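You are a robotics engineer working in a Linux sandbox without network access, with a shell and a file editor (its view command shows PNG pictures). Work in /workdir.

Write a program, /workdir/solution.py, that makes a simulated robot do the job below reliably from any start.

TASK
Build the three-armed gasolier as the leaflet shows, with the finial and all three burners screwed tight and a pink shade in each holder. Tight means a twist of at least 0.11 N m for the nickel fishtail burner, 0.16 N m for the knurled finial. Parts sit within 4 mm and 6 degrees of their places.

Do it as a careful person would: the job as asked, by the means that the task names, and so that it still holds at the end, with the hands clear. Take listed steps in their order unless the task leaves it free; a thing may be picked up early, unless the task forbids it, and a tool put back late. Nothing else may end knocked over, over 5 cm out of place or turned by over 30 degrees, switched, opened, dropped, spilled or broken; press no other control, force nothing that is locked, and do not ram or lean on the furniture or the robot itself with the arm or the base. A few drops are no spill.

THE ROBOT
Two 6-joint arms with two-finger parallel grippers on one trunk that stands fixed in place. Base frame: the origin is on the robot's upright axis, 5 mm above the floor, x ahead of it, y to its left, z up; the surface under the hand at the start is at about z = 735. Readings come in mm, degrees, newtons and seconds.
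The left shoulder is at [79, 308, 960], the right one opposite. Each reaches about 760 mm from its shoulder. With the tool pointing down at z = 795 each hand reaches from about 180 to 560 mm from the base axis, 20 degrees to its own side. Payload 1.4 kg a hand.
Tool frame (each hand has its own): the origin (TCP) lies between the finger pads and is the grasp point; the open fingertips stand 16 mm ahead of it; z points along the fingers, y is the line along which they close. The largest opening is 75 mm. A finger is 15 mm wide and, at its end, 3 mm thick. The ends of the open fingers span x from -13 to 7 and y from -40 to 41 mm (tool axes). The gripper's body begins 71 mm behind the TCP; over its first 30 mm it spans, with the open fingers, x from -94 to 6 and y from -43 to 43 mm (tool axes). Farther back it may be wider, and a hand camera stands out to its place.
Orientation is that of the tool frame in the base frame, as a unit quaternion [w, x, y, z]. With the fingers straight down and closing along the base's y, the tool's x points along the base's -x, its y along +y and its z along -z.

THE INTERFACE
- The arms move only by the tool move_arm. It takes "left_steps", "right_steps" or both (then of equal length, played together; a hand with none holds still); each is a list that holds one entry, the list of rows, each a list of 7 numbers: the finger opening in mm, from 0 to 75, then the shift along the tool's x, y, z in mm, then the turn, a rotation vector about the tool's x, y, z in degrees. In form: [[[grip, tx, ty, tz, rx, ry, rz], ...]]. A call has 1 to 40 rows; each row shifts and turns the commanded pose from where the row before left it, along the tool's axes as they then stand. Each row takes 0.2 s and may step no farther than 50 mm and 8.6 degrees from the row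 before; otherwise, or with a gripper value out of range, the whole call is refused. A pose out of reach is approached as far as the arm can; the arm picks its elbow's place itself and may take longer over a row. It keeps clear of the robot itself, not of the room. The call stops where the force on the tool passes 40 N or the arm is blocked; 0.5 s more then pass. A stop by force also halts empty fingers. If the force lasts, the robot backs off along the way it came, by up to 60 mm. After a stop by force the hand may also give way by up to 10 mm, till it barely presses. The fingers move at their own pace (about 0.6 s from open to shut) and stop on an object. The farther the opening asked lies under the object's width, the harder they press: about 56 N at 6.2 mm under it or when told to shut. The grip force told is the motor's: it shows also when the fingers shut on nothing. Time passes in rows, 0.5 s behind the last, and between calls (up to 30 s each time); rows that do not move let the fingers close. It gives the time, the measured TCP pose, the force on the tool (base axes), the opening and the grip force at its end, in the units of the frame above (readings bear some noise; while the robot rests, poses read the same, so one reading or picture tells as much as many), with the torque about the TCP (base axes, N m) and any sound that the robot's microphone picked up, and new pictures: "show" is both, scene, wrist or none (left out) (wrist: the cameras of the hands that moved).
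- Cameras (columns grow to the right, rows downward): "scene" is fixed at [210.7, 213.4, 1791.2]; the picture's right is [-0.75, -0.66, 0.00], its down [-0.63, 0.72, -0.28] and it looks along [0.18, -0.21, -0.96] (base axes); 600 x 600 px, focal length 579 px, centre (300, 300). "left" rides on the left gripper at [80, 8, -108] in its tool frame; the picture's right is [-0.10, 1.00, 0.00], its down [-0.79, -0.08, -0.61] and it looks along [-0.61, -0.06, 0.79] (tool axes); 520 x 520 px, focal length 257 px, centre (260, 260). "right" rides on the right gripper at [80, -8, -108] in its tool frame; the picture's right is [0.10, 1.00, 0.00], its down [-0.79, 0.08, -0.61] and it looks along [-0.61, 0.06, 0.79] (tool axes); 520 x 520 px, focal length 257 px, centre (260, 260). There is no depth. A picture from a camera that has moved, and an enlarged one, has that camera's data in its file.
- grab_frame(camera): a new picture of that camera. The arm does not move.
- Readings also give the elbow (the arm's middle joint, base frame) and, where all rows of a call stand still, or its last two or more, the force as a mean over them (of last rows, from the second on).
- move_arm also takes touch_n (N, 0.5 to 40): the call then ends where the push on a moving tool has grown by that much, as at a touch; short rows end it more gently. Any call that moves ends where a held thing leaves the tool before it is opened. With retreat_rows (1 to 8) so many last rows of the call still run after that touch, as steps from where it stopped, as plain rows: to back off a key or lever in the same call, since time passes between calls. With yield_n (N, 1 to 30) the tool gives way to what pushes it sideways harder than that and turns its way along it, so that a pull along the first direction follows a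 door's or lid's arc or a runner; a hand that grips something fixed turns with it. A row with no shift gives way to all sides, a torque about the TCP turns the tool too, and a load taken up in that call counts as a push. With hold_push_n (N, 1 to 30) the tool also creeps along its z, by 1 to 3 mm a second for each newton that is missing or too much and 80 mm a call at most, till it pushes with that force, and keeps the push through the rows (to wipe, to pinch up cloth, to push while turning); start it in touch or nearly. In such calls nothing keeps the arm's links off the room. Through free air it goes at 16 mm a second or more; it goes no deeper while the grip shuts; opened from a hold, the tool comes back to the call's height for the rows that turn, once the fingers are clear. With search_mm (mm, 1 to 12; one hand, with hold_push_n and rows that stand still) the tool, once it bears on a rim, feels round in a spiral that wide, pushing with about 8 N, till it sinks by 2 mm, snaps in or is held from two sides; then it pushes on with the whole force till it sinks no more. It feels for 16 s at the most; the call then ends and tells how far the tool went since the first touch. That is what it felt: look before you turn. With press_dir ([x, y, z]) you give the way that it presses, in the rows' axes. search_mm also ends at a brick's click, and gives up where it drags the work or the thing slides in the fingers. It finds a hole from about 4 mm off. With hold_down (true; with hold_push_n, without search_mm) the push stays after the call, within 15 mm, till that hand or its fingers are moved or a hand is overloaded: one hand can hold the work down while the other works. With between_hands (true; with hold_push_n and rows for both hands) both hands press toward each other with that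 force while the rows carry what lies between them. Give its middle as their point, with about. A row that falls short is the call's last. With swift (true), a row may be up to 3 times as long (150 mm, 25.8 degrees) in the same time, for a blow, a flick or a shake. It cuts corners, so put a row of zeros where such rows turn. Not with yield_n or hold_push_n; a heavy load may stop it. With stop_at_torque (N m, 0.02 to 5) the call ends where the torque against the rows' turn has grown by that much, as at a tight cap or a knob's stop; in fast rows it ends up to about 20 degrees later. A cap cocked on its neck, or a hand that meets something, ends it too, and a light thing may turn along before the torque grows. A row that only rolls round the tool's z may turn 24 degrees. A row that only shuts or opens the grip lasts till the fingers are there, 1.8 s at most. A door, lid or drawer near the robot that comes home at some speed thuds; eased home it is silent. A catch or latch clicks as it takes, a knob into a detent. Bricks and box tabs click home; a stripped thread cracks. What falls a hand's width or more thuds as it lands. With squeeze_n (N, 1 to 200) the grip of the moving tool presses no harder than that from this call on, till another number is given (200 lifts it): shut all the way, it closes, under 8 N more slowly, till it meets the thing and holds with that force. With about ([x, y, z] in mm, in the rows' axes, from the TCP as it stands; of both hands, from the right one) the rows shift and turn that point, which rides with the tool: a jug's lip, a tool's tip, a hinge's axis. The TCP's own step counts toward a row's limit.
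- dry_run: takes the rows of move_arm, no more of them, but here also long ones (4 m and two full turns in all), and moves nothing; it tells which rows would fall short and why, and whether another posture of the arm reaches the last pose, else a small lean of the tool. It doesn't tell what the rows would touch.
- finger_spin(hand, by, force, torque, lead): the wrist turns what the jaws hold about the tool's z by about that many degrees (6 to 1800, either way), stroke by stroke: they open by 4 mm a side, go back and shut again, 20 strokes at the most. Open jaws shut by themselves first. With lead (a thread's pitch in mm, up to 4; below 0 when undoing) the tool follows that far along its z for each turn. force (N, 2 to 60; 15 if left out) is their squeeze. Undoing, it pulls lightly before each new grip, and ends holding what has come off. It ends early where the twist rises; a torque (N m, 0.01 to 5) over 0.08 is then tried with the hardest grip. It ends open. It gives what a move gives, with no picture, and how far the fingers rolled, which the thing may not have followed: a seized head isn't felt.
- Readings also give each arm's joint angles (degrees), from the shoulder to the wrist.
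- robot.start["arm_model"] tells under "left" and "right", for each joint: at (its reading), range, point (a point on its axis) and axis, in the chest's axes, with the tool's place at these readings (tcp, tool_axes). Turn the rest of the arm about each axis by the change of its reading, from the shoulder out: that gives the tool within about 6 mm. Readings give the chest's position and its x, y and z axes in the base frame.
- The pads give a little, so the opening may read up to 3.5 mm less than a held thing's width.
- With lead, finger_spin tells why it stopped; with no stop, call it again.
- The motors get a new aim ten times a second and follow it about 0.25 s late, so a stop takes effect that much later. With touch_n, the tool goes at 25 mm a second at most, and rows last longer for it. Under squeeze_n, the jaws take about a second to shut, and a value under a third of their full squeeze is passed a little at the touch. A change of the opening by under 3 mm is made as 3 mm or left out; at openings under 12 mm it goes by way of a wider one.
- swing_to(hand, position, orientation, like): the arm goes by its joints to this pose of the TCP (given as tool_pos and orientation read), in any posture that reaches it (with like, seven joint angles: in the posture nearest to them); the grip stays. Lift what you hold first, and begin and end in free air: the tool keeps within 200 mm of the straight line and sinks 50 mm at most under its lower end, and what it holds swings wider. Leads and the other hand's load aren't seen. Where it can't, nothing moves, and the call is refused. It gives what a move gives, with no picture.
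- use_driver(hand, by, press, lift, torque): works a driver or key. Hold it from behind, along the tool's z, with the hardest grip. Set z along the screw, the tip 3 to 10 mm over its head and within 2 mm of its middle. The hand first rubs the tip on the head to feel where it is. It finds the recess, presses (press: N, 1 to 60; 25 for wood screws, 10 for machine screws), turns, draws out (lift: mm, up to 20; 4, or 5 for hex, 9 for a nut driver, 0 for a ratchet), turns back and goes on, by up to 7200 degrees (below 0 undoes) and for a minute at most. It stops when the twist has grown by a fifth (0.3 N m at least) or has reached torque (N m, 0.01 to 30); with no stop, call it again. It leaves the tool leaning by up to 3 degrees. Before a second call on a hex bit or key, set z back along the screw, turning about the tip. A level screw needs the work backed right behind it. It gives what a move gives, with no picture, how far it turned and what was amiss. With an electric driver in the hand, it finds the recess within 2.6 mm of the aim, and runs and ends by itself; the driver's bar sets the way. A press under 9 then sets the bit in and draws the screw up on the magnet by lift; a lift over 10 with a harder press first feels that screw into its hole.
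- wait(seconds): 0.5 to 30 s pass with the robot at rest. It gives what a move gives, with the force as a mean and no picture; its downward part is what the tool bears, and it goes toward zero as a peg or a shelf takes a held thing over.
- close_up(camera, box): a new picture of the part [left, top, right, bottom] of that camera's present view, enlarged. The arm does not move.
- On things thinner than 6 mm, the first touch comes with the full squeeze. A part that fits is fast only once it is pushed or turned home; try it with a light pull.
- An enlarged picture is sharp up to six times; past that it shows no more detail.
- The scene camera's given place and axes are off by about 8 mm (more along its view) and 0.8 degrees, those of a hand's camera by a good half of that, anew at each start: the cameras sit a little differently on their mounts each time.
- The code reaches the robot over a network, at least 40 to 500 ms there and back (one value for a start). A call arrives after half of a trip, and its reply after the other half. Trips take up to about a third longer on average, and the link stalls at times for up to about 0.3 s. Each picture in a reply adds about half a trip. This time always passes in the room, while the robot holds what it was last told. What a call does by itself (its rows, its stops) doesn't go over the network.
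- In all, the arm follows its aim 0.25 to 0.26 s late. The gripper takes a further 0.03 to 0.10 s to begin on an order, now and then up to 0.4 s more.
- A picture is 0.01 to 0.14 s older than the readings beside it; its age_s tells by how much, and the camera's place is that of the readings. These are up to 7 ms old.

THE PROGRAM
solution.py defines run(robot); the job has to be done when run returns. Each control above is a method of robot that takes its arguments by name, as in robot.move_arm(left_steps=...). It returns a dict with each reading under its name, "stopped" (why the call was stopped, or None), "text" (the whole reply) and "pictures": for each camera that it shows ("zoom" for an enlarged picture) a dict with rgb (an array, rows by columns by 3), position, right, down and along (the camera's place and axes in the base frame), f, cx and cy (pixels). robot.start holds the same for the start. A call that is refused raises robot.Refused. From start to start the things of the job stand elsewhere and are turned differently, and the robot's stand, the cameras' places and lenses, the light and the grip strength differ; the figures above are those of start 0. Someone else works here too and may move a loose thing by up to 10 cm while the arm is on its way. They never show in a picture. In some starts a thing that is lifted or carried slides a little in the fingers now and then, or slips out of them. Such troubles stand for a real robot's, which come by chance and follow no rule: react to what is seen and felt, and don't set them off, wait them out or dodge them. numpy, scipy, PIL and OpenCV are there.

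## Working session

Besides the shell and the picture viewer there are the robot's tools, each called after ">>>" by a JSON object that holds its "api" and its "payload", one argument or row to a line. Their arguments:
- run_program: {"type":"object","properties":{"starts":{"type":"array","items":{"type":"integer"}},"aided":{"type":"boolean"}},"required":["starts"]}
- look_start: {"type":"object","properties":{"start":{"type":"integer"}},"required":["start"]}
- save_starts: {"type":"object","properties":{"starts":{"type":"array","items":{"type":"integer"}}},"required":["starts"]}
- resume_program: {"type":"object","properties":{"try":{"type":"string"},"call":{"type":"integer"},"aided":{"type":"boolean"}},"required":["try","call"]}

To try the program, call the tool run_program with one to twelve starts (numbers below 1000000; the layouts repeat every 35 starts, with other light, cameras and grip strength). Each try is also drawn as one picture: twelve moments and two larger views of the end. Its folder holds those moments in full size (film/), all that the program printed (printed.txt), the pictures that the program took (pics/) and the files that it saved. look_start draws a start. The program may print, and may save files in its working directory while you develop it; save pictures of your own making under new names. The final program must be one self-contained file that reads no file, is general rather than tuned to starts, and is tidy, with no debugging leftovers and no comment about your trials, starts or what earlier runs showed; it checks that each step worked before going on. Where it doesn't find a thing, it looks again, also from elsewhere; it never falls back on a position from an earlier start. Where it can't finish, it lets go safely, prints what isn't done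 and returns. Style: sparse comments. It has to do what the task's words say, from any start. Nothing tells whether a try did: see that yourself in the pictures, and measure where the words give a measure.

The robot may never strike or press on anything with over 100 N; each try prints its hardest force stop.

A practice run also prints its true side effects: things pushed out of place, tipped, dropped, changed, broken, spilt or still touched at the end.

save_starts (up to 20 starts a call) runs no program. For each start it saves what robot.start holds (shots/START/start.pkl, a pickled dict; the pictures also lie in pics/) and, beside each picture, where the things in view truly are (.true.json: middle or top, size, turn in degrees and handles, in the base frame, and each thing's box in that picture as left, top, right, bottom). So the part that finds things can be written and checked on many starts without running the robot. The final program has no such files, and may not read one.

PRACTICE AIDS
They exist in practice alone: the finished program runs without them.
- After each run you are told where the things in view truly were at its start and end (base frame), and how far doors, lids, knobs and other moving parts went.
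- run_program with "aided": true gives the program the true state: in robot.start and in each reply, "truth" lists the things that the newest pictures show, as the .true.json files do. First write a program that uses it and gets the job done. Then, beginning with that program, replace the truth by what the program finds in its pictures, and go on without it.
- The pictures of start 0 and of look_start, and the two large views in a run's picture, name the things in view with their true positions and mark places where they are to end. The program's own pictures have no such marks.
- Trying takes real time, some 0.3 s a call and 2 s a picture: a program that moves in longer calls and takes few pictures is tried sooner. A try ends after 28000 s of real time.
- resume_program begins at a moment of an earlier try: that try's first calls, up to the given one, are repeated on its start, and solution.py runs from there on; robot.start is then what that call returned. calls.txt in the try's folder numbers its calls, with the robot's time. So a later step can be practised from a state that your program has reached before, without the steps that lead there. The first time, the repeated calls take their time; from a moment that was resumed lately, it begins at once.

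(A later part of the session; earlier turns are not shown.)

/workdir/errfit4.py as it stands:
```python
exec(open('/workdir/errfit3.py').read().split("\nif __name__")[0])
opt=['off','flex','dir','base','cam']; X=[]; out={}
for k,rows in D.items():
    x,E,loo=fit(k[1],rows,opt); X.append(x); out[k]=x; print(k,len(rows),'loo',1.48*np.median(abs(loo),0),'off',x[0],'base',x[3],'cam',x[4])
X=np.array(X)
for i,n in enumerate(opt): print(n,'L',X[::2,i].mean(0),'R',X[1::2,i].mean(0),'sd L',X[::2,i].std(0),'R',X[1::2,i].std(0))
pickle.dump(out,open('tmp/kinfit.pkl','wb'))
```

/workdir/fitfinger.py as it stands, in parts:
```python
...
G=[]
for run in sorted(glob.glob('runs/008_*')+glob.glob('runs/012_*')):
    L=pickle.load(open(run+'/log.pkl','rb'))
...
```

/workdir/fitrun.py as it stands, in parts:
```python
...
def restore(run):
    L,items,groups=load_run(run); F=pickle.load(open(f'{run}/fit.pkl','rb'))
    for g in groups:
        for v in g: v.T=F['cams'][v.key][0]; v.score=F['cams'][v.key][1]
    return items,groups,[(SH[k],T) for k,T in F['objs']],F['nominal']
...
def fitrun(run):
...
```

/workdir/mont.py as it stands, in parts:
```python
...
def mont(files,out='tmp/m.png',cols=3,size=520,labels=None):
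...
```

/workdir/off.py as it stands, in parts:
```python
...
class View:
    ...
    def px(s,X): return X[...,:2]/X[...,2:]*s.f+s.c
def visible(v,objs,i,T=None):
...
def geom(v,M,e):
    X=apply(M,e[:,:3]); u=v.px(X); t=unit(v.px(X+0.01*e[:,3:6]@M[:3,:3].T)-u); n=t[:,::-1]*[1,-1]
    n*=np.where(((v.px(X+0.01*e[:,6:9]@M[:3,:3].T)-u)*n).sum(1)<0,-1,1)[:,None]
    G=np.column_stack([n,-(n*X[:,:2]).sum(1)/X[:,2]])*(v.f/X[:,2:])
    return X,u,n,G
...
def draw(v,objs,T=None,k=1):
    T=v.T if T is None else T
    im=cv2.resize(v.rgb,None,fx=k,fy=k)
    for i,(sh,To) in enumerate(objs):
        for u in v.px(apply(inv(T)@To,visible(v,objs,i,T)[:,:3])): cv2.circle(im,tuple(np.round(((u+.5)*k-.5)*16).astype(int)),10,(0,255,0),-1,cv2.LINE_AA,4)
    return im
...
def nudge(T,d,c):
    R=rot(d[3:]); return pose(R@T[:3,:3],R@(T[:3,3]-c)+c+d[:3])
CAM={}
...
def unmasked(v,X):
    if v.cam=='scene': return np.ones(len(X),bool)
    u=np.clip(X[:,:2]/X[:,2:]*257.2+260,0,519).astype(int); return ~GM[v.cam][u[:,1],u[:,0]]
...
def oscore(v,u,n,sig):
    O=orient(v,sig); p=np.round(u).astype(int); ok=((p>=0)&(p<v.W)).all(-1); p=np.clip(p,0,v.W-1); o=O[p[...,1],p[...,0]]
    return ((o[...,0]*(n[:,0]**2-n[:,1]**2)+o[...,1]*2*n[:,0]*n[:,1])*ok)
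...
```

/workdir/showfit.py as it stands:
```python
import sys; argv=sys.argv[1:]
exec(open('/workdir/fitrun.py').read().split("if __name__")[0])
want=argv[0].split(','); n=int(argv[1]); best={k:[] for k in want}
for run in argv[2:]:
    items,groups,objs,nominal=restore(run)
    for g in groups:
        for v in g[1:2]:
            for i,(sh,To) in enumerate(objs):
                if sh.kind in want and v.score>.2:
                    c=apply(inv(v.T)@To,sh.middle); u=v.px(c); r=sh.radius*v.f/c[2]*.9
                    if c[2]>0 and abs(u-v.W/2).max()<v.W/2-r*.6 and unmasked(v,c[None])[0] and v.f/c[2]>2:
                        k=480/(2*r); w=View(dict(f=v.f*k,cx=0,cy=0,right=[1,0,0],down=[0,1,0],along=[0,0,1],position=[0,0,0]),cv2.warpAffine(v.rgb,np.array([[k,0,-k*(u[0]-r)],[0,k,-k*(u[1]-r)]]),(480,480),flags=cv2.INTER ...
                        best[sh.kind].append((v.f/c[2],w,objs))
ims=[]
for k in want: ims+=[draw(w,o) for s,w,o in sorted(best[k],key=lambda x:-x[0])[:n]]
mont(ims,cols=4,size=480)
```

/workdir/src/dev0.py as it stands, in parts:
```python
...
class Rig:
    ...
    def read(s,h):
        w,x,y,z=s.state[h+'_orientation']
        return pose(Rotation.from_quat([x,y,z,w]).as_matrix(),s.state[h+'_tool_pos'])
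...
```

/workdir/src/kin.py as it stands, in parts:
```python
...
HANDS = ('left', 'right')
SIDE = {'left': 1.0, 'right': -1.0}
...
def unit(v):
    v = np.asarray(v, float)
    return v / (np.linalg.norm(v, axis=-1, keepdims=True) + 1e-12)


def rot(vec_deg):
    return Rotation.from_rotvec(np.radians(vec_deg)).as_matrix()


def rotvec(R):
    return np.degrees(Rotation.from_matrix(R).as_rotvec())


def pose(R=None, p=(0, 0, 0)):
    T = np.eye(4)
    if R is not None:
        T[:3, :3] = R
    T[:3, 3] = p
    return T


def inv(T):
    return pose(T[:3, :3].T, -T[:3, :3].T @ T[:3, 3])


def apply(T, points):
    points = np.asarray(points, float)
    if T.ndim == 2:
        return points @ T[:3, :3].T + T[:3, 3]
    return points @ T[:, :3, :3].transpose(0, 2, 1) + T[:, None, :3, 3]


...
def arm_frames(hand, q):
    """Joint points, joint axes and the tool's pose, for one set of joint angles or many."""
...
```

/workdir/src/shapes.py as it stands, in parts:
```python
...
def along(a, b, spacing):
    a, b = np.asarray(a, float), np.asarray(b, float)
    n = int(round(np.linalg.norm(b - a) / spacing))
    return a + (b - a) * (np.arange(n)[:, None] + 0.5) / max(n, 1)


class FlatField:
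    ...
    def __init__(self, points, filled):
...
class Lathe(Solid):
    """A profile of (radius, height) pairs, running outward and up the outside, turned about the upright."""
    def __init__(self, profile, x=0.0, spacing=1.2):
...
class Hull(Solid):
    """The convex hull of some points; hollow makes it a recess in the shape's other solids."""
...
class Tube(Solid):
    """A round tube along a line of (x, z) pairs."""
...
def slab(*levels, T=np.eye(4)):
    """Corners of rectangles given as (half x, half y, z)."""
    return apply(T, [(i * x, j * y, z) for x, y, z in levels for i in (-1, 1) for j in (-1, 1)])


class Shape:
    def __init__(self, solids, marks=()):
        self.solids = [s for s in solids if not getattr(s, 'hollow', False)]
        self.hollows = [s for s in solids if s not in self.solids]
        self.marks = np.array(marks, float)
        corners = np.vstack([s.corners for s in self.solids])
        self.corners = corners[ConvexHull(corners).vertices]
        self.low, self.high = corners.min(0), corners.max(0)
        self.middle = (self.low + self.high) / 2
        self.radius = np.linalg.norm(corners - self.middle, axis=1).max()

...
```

View /workdir/tmp/m.png

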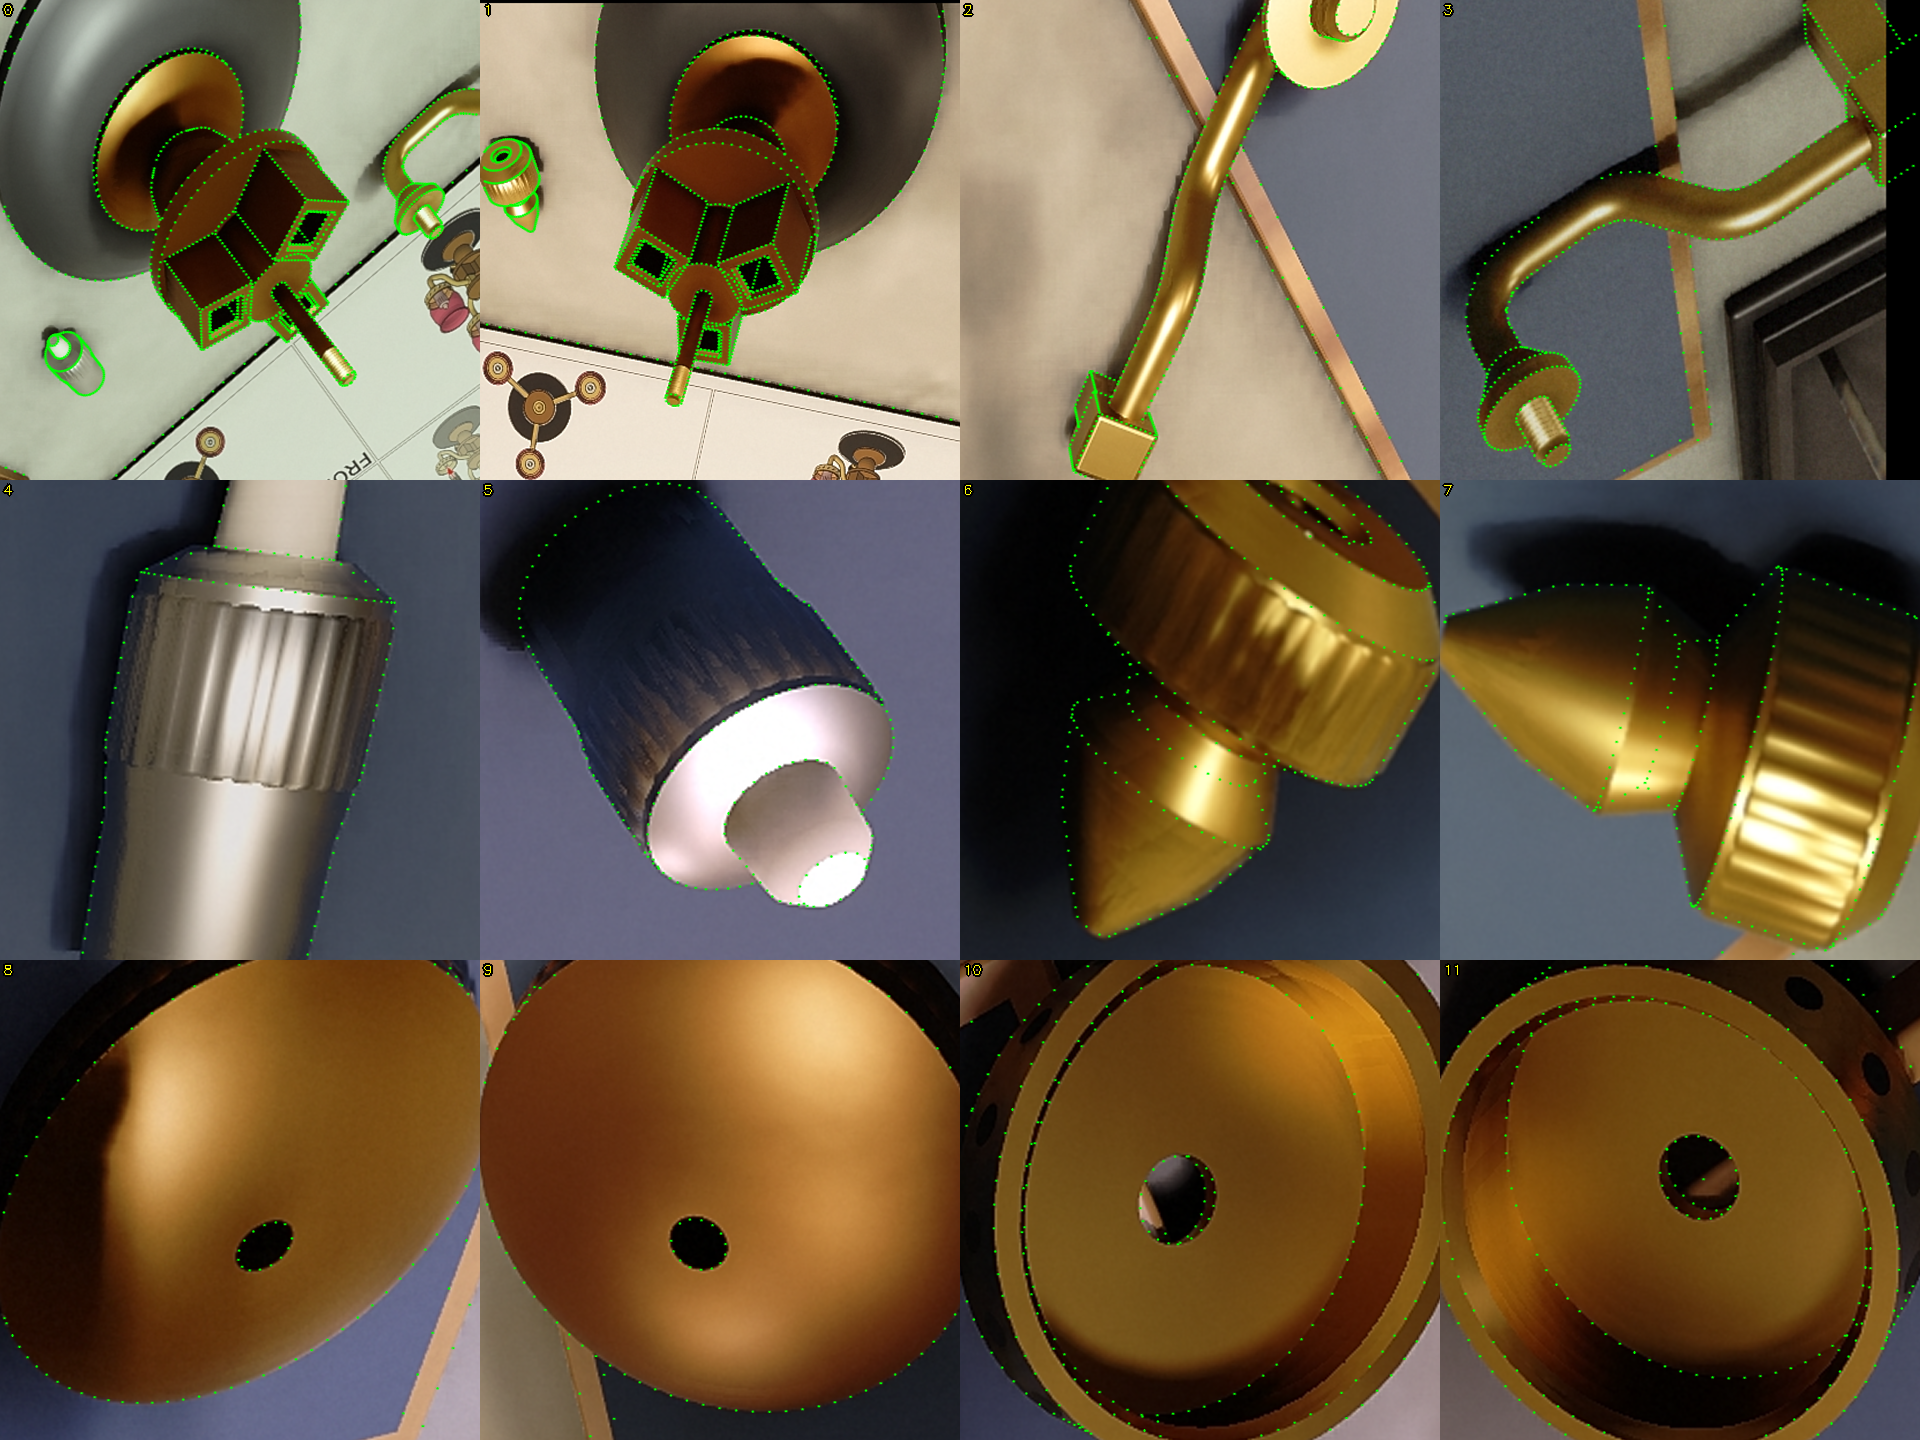

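```bash
cd /workdir && python - <<'E'
import json
P=json.load(open('par.json'))
P['finial']['prof'][14:22]=[5.6,16.3,5.0,17.5,7.8,22.8,5.5,28]
P['rack']['sock']=[-25,70,49.3,12.1,27.4,6.5,5.3,1.3]
json.dump(P,open('par.json','w'))
E
(export OMP_NUM_THREADS=1 OPENBLAS_NUM_THREADS=1; python fitrun.py runs/008_* runs/012_start10* runs/012_start111 > tmp/f1.txt & python fitrun.py runs/012_start11[2-9] runs/012_start1[23]? > tmp/f2.txt; wait); python fitpar.py 2 runs/008_start{35,45} runs/012_start{106,109,111,112,117,118} | tail -11; python errfit4.py | cut -c1-60 | sed -n '1,32p' | awk 'NR%2==1' ; python showfit.py rack,leaflet 0 >/dev/null 2>&1; cat > showbig.py <<'E'
exec(open('/workdir/fitrun.py').read().split("if __name__")[0])
ims=[]
for run in ('runs/012_start106','runs/012_start112'):
    items,groups,objs,nominal=restore(run); i=[k for k,o in enumerate(objs) if o[0].kind=='leaflet'][0]
    vs=sorted([v for g in groups for v in g if v.score>.3],key=lambda v:-(unmasked(v,apply(inv(v.T)@objs[i][1],visible(v,objs,i)[:,:3]))).sum()*v.f**.3)
    ims+=[draw(v,objs) for v in [v for v in vs if v.cam=='scene'][:1]+[v for v in vs if v.cam!='scene'][:2]]
mont(ims,cols=3,size=600)
E
python showbig.py
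```

```text
1 {'stand': 0.528, 'arm': 0.521, 'holder': 0.549, 'cover': 0.61, 'burner': 0.514, 'finial': 0.402, 'shade': 0.509, 'board': 0.54, 'rack': 0.542, 'leaflet': 0.391}
stand {'prof': '0 0 62.26 0 62.03 4.67 51.15 12.27 29.98 15.03 30.16 17.8 16.03 22.05 10.99 24.96 14.98 30.56 16.77 37.47 15.23 44.61 10.55 50.86 23.48 58.97 31.8 60.93 31.94 66.92 11.95 66.22 12.49 90.91 2.75 91.27 2.69 132.17 1.66 133.07 0 133.9', 'sock': '19.99 9.5 67.19 91.1 6.28 5.22 1.41'}
arm {'prof': '0 29.5 5.22 30.02 9.03 35.91 10.73 37.95 11.06 42.12 3.86 42.65 3.88 52.6 2.97 55.15 0 55', 'x': '84.63', 'box': '7.27 23.97 38.71 4.97 0.62 4.22', 'tube': '6.99 31.36 27.98 31.56 33.1 30.06 37.09 26.55 46.6 12.54 50.47 9.3 55.6 7.73 72.77 7.92 78.77 9.6 83.3 14.25 84.84 19.85 84.79 30.03', 'tr': '4.35'}
holder {'prof': '5.06 0 23.17 0 24.26 2.46 25.18 12.85 25.6 15.22 22.89 15.38 21.59 13.19 21.65 3.35 4.23 3.27'}
cover {'prof': '3.01 0 28.73 0 29.03 8.65 20.89 12.29 10.35 14.28 3.14 14.9'}
burner {'prof': '0 10 3.64 10.25 4.21 1.15 5.34 0 8.67 0 8.9 0.03 9.07 11.77 9.9 16.28 9.85 24.77 9.56 27.02 4.51 29.11 4.03 35 2.54 37.09 0 37'}
finial {'prof': '0 10 3.15 10 3.23 1.09 4.34 0 8.96 0 12.04 2.99 12.02 13.11 5.78 16 5.04 17.48 7.63 22.64 5.68 27.55 1.39 34.08 0 34'}
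shade {'prof': '18.64 0 20.05 0 21.06 0.94 21.07 14.01 25.41 20.89 28.61 32.63 28.48 44.37 26.14 55.29 26.56 63 29.07 68.16 26.54 68.23 24.08 62.21 23.66 54.86 25.5 43 25.5 31 22.5 20.5 18.54 13.94'}
board {'box': '145.08 135 8.93 4.87'}
rack {'box': '145.01 135.01 9.1 4.82', 'sock': '-25.06 70.14 50.03 12.11 27.23 6.32 5.24 1.2'}
leaflet {'box': '209.79 182.18 268.16 193 150'}
('35', 'left') 25 loo [0.43 0.28 0.27 0.09 0.11 0.03] off [ 
('38', 'left') 25 loo [0.8  0.44 0.98 0.14 0.16 0.09] off [-
('40', 'left') 24 loo [0.48 0.3  0.41 0.07 0.14 0.06] off [-
('45', 'left') 25 loo [0.29 0.42 0.58 0.07 0.14 0.05] off [ 
('106', 'left') 21 loo [0.29 0.24 0.35 0.08 0.13 0.05] off [
('107', 'left') 21 loo [0.68 0.36 0.59 0.11 0.09 0.08] off [
('109', 'left') 20 loo [0.39 0.23 0.34 0.08 0.11 0.05] off [
('111', 'left') 21 loo [0.52 0.42 0.41 0.07 0.15 0.08] off [
('112', 'left') 21 loo [0.48 0.36 0.42 0.12 0.12 0.09] off [
('113', 'left') 18 loo [0.58 1.   0.41 0.2  0.19 0.07] off [
('114', 'left') 20 loo [0.46 0.58 0.33 0.06 0.11 0.06] off [
('116', 'left') 21 loo [1.02 0.52 0.44 0.09 0.1  0.12] off [
('117', 'left') 20 loo [0.28 0.24 0.24 0.05 0.06 0.05] off [
('118', 'left') 20 loo [0.31 0.45 0.39 0.08 0.11 0.07] off [
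('125', 'left') 21 loo [0.46 0.42 0.56 0.13 0.08 0.04] off [
('136', 'left') 20 loo [0.69 0.8  0.68 0.07 0.19 0.08] off [
```

View /workdir/tmp/m.png

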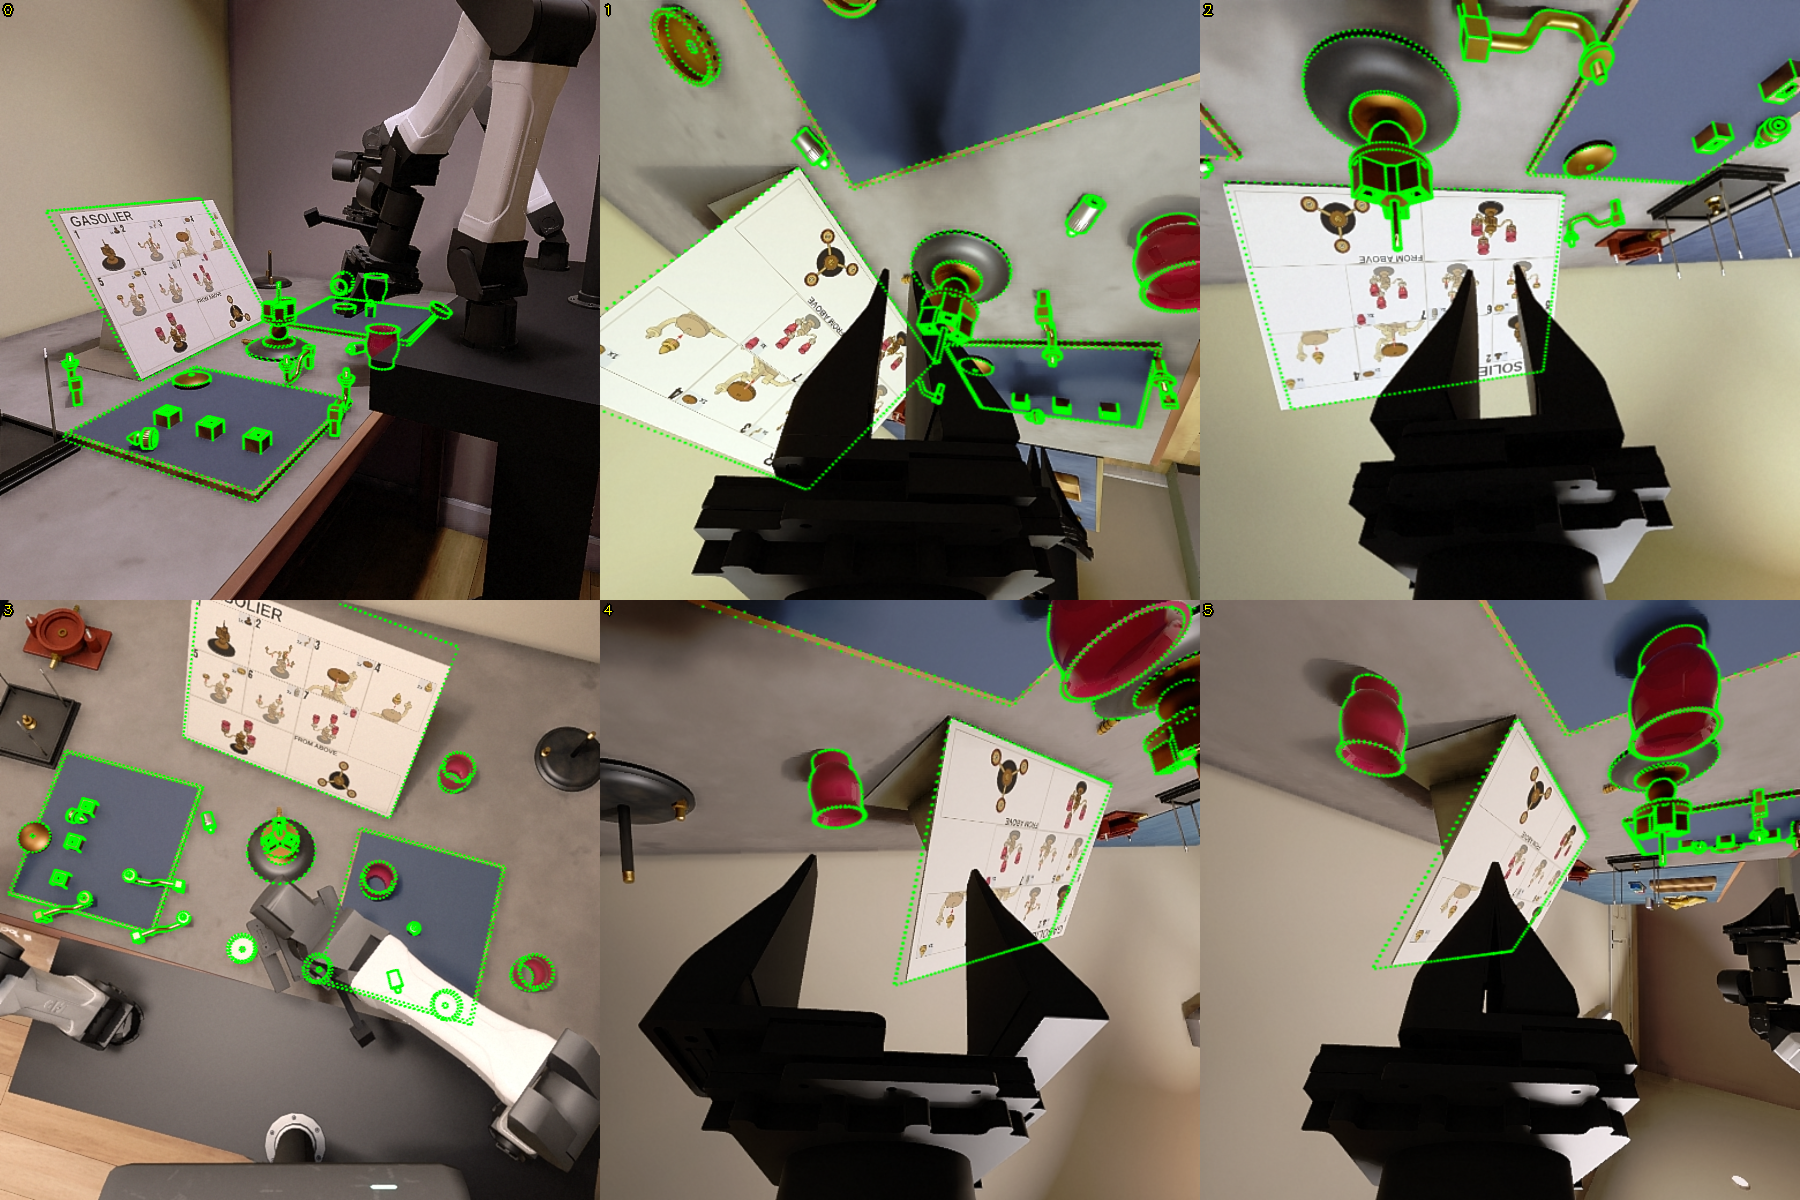

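```bash
cd /workdir && cat > fitleaf.py <<'E'
exec(open('/workdir/fitrun.py').read().split("if __name__")[0])
Ds=np.arange(120,190,2); Hs=np.arange(255,272,2); S=np.zeros((len(Ds),len(Hs))); Xs=np.arange(100,190,2);Zs=np.arange(850,900,2); Q=np.zeros((len(Xs),len(Zs))); Ys=np.arange(400,500,2); Y=np.zeros((len(Ys),len(Zs)))
for run in sorted(glob.glob('runs/012_*'))[:8]:
    items,groups,objs,nominal=restore(run); T=[o[1] for o in objs if o[0].kind=='leaflet'][0]
    B=[o[1] for o in objs if o[0].kind=='board'][0]; A=inv(B)@[o[1] for o in objs if o[0].kind=='rack'][0]; print(A[:3,3],rotvec(A[:3,:3]),(inv(B)@T)[:3,3],rotvec((inv(B)@T)[:3,:3]))
    def line(v,T,a,b):
        p=along(a,b,10); e=np.hstack([p,np.tile([*unit(np.subtract(b,a)),0,0,1],(len(p),1))]); X,u,n,G=geom(v,inv(v.T)@T,e); k=X[:,2]>30
        return oscore(v,u[k],n[k],1).sum() if k.any() else 0
    for g in groups:
        v=g[0]; w=5 if v.cam=='scene' else 1
        if g is not groups[0] and v.cam!='scene' and np.random.rand()<.6: continue
        S+=[[w*line(v,T,(d,-210,h),(d,210,h)) for h in Hs] for d in Ds]; Q+=[[w*line(v,np.eye(4),(x,-440,z),(x,440,z)) for z in Zs] for x in Xs]
        if v.cam=='scene': Y+=[[line(v,np.eye(4),(-50,y,z),(120,y,z)) for z in Zs] for y in Ys]
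        v._g={}
for M,a,b in((S,Ds,Hs),(Q,Xs,Zs),(Y,Ys,Zs)): i,j=np.unravel_index(M.argmax(),M.shape); print(a[i],b[j],M.max(),M.mean())
E
python fitleaf.py | grep -v moved
```

```text
[ -0.16 570.88  -0.27] [-0.04  0.05 -0.01] [193.7  305.89   1.  ] [0.04 0.05 0.46]
[  0.12 571.11  -0.51] [-0.09 -0.03 -0.07] [225.8  287.7    0.51] [-0.01 -0.05  3.71]
[  0.1  570.81  -0.19] [-0.04  0.03  0.14] [185.84 267.09   2.4 ] [-0.17 -0.02  0.21]
[ -0.02 571.    -0.32] [-0.03 -0.03  0.01] [190.79 272.     1.02] [ 0.05 -0.11  2.6 ]
[  0.02 571.02  -0.67] [-0.04 -0.03  0.02] [205.61 295.33   3.93] [-0.16  0.01 -7.38]
[ -0.73 570.81  -0.59] [-0.08 -0.05  0.04] [223.01 294.78   1.52] [-0.01 -0.07 -2.97]
[ -0.17 571.23  -0.2 ] [-0.02 -0.03 -0.02] [230.12 274.44   2.62] [ 0.05 -0.1   1.6 ]
[  5.04 578.32  -0.54] [-0.06 -0.03 -2.47] [220.58 280.78   1.89] [-0.01 -0.06 -2.71]
148 265 1908.0340441659766 676.8271818671733
162 858 2716.50549291541 344.7479583614242
434 858 65.53645884080086 6.490449571125824
```

```bash
cd /workdir && cat > src/parts.py <<'E'


# ---- The parts and the gripper, in mm. Each part has its origin at the middle of its underside.

SOCKET_OUT, SOCKET_FLOOR, SOCKET_TOP, ROD_TOP = 20.0, 67.1, 91.1, 133.6
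STUD_OUT, STUD_FLOOR, STUD_TOP, BLOCK_TOP = 84.65, 42.2, 55.1, 38.7
HOLDER_FLOOR, COVER_TOP, BOARD_TOP = 3.3, 14.9, 9.0
SOCKETS = [pose(rot([0, 0, a])) @ pose(None, (SOCKET_OUT, 0, SOCKET_FLOOR)) for a in (0, 120, 240)]
COUNT = {'stand': 1, 'arm': 3, 'cover': 1, 'finial': 1, 'holder': 3, 'burner': 3, 'shade': 3}


def stand_solids():
    solids = [Lathe([0, 0, 62.2, 0, 62, 4.7, 51.1, 12.3, 30, 15, 30.1, 17.8, 16, 22, 11, 25, 15, 30.6, 16.8, 37.5,
                     15.2, 44.6, 10.5, 50.9, 23.5, 59, 31.8, 60.9, 31.9, 67, 12.3, 67, 12.5, 91, 2.75, 91.1,
                     2.7, 132.2, 1.7, ROD_TOP, 0, ROD_TOP], spacing=1.5),
              Hull(slab((18, 5, 4), (18, 5, 15), T=pose(None, (64, 0, 0))), np.inf)]
    depth = SOCKET_TOP - SOCKET_FLOOR
    for T in SOCKETS:
        solids += [Hull(slab((9.5, 9.5, 0), (9.5, 9.5, depth), T=T), 1.5),
                   Hull(slab((6.3, 6.3, depth), (5.2, 5.2, depth - 1.4), T=T), 1.5, hollow=True),
                   Hull(slab((5.2, 5.2, 0), (5.2, 5.2, depth - 1.4), T=T), 1.5, hollow=True)]
    return solids


def board_solids():
    return [Hull(slab((145, 135, 0), (145, 135, BOARD_TOP - 0.4)), 8),
            Hull(slab((140.2, 130.2, 1), (140.2, 130.2, BOARD_TOP)), 8)]


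SHAPES = {
    'stand': Shape(stand_solids()),
    'arm': Shape([
        Lathe([0, 29.5, 5.2, 30, 9, 35.9, 10.75, 38, 11.05, STUD_FLOOR, 3.85, 42.5, 3.9, 52.6, 2.95, STUD_TOP,
               0, STUD_TOP], STUD_OUT),
        Hull(slab((7.27, 7.27, 24), (7.27, 7.27, BLOCK_TOP))),
        Hull(slab((4.2, 4.2, 0), (4.97, 4.97, 0.7), (4.97, 4.97, 25))),
        Tube([7, 31.4, 28, 31.55, 33.1, 30.05, 37.1, 26.55, 46.6, 12.55, 50.5, 9.3, 55.6, 7.75, 72.8, 7.9,
              78.8, 9.6, 83.3, 14.25, 84.8, 19.85, 84.8, 30], 4.35)]),
    'cover': Shape([Lathe([3.2, 0, 28.8, 0, 29, 8.65, 20.9, 12.3, 10.4, 14.3, 3.15, COVER_TOP])]),
    'finial': Shape([Lathe([0, 10, 3.2, 10, 3.2, 1.1, 4.35, 0, 8.95, 0, 12.05, 3, 12.05, 13.1, 5.8, 16, 5.05, 17.5,
                            7.65, 22.65, 5.7, 27.55, 1.4, 34.05, 0, 34.05], spacing=1.0)]),
    'holder': Shape([Lathe([5.05, 0, 23.2, 0, 24.25, 2.5, 25.2, 12.9, 25.6, 15.25, 22.9, 15.35, 21.6, 13.2,
                            21.65, HOLDER_FLOOR, 4.25, HOLDER_FLOOR])]),
    'burner': Shape([Lathe([0, 10, 4.1, 10, 4.2, 1.15, 5.35, 0, 8.9, 0, 9.05, 11.8, 9.9, 16.3, 9.85, 24.8, 9.55, 27,
                            4.5, 29.1, 4.05, 35, 2.55, 37.05, 0, 37.05], spacing=1.0)]),
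    'shade': Shape([Lathe([18.6, 0, 20.05, 0, 21.05, 0.95, 21.05, 14, 25.4, 20.9, 28.6, 32.6, 28.5, 44.4, 26.15, 55.3,
                           26.55, 63, 29.05, 68.2, 26.55, 68.2, 24.1, 62.2, 23.7, 54.9, 25.7, 43, 25.7, 32, 22.5, 20.5,
                           18.55, 13.9])]),
    'board': Shape(board_solids()),
    'rack': Shape(board_solids() + [Hull(slab((12.1, 12.1, 8), (12.1, 12.1, 27.2), T=pose(None, (x, 50, 0))), 2.5)
                                    for x in (-95, -25, 45)]),
    'leaflet': Shape([Hull([(x + d, y, z) for x, z in ((0, 0), (148, 265)) for y in (-210, 210) for d in (0, 3)], 8),
                      Hull([(x, y, z) for x, z in ((3, 0), (193, 0), (120, 205)) for y in (-200, 200)], np.inf)]),
}

# Sections of a finger: z, then its span in x, then its span in y from the gripping face.
FINGER_SECTIONS = [(15.5, -5.5, 5.8, 0.05, 2.9), (-9.6, -28, 6.2, 0.6, 7), (-26, -48, 6.9, 1.2, 12.7),
                   (-41, -69, 7.4, 1, 18.8), (-46, -94, 7.4, 1, 20.7), (-60, -94, 7.4, 1, 24)]


def finger_shape(side):
    rings = [[(x, side * y, s[0]) for x in s[1:3] for y in s[3:]] for s in FINGER_SECTIONS]
    return Shape([Hull(a + b, 1.0 if i < 3 else 6.0) for i, (a, b) in enumerate(zip(rings, rings[1:]))])


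def camera_mount(hand):
    s = SIDE[hand]
    return pose(rot([0, 0, 5.7 * s]) @ rot([0, -37.6, 0]) @ rot([0, 0, 90]), (80, 8 * s, -108))


def palm_shape(hand):
    y = 8 * SIDE[hand]
    return Shape([Hull(slab((51, 44, -56), (51, 44, -77), T=pose(None, (-44, 0, 0))), 6),
                  Lathe([0, -197, 30, -197, 30, -75, 0, -75], -44, 6),
                  Hull(slab((11, 14, -75), (11, 14, -104), T=pose(None, (-84, 0, 0))), 6),
                  Hull(slab((11, 11, -21), (11, 11, 1), T=camera_mount(hand)), 6),
                  Hull([(x, y * (x > 0) + a, b - 117) for x in (-16, 80) for a in (-4, 4) for b in (-4, 4)], 6)])


FINGERS = {side: finger_shape(side) for side in (1, -1)}
PALMS = {hand: palm_shape(hand) for hand in HANDS}
PLATE = Shape([Hull(slab((150, 440, 800), (150, 440, 859), T=pose(None, (13, 0, 0))), np.inf)])


def link_balls(hand, points, axes):
    """Centres and radii of balls that cover an arm, from its joint points and axes."""
    _, shoulder, elbow, knuckle, wrist, _ = np.moveaxis(points, -2, 0)
    ahead = SIDE[hand] * axes[..., 4, :]
    balls = [(shoulder + (elbow - shoulder) * t, 48) for t in np.linspace(0, 1, 7)]
    balls += [(elbow + (knuckle - elbow) * t + np.cross(axes[..., 1, :], unit(knuckle - elbow)) * -45 * (1 - t), 42)
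              for t in np.linspace(0.1, 1, 7)]
    balls += [(wrist + 68 * ahead, 43), ((wrist + knuckle) / 2 + 35 * ahead, 38)]
    return np.stack([b[0] for b in balls], -2), np.array([b[1] for b in balls], float)
E
python - <<'E'
import re
s=open('/workdir/src/shapes.py').read()
s=s.replace("def __init__(self, solids, marks=()):","def __init__(self, solids):").replace("        self.marks = np.array(marks, float)\n","")
open('/workdir/src/shapes.py','w').write(s)
E
cat > showrob.py <<'E'
exec(open('/workdir/fitrun.py').read().split("if __name__")[0]); exec(open('/workdir/src/parts.py').read())
print(rotvec((inv(CAM['left'])@camera_mount('left'))[:3,:3]),rotvec((inv(CAM['right'])@camera_mount('right'))[:3,:3]))
K=pickle.load(open('tmp/kinfit.pkl','rb')); ims=[]
for s in ('106','109','111','118','125','113'):
    items,groups,objs,nominal=restore('runs/012_start'+s)
    v=[v for g in groups for v in g if v.cam=='scene' and v.e['call']=='grab_frame'][2]; im=(255*(v.rgb/255)**.6).astype('u1')
    for h in HANDS:
        x=K[s,h]; P,A,T=arm_frames(h,np.delete(v.e[h+'_joint angles'],2)+x[0]); C,R=link_balls(h,P,A); X=apply(inv(v.T)@nudge(np.eye(4),x[3],P[0]),C)
        for c,r in zip(X,R):
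            if c[2]>100: cv2.circle(im,tuple(v.px(c).astype(int)),int(r*v.f/c[2]),(0,255,0),1)
    ims.append(im)
mont(ims,cols=3,size=600)
E
python showrob.py | grep -v moved
```

```text
[0.08 0.09 0.15] [ 0.    0.07 -0.01]
```

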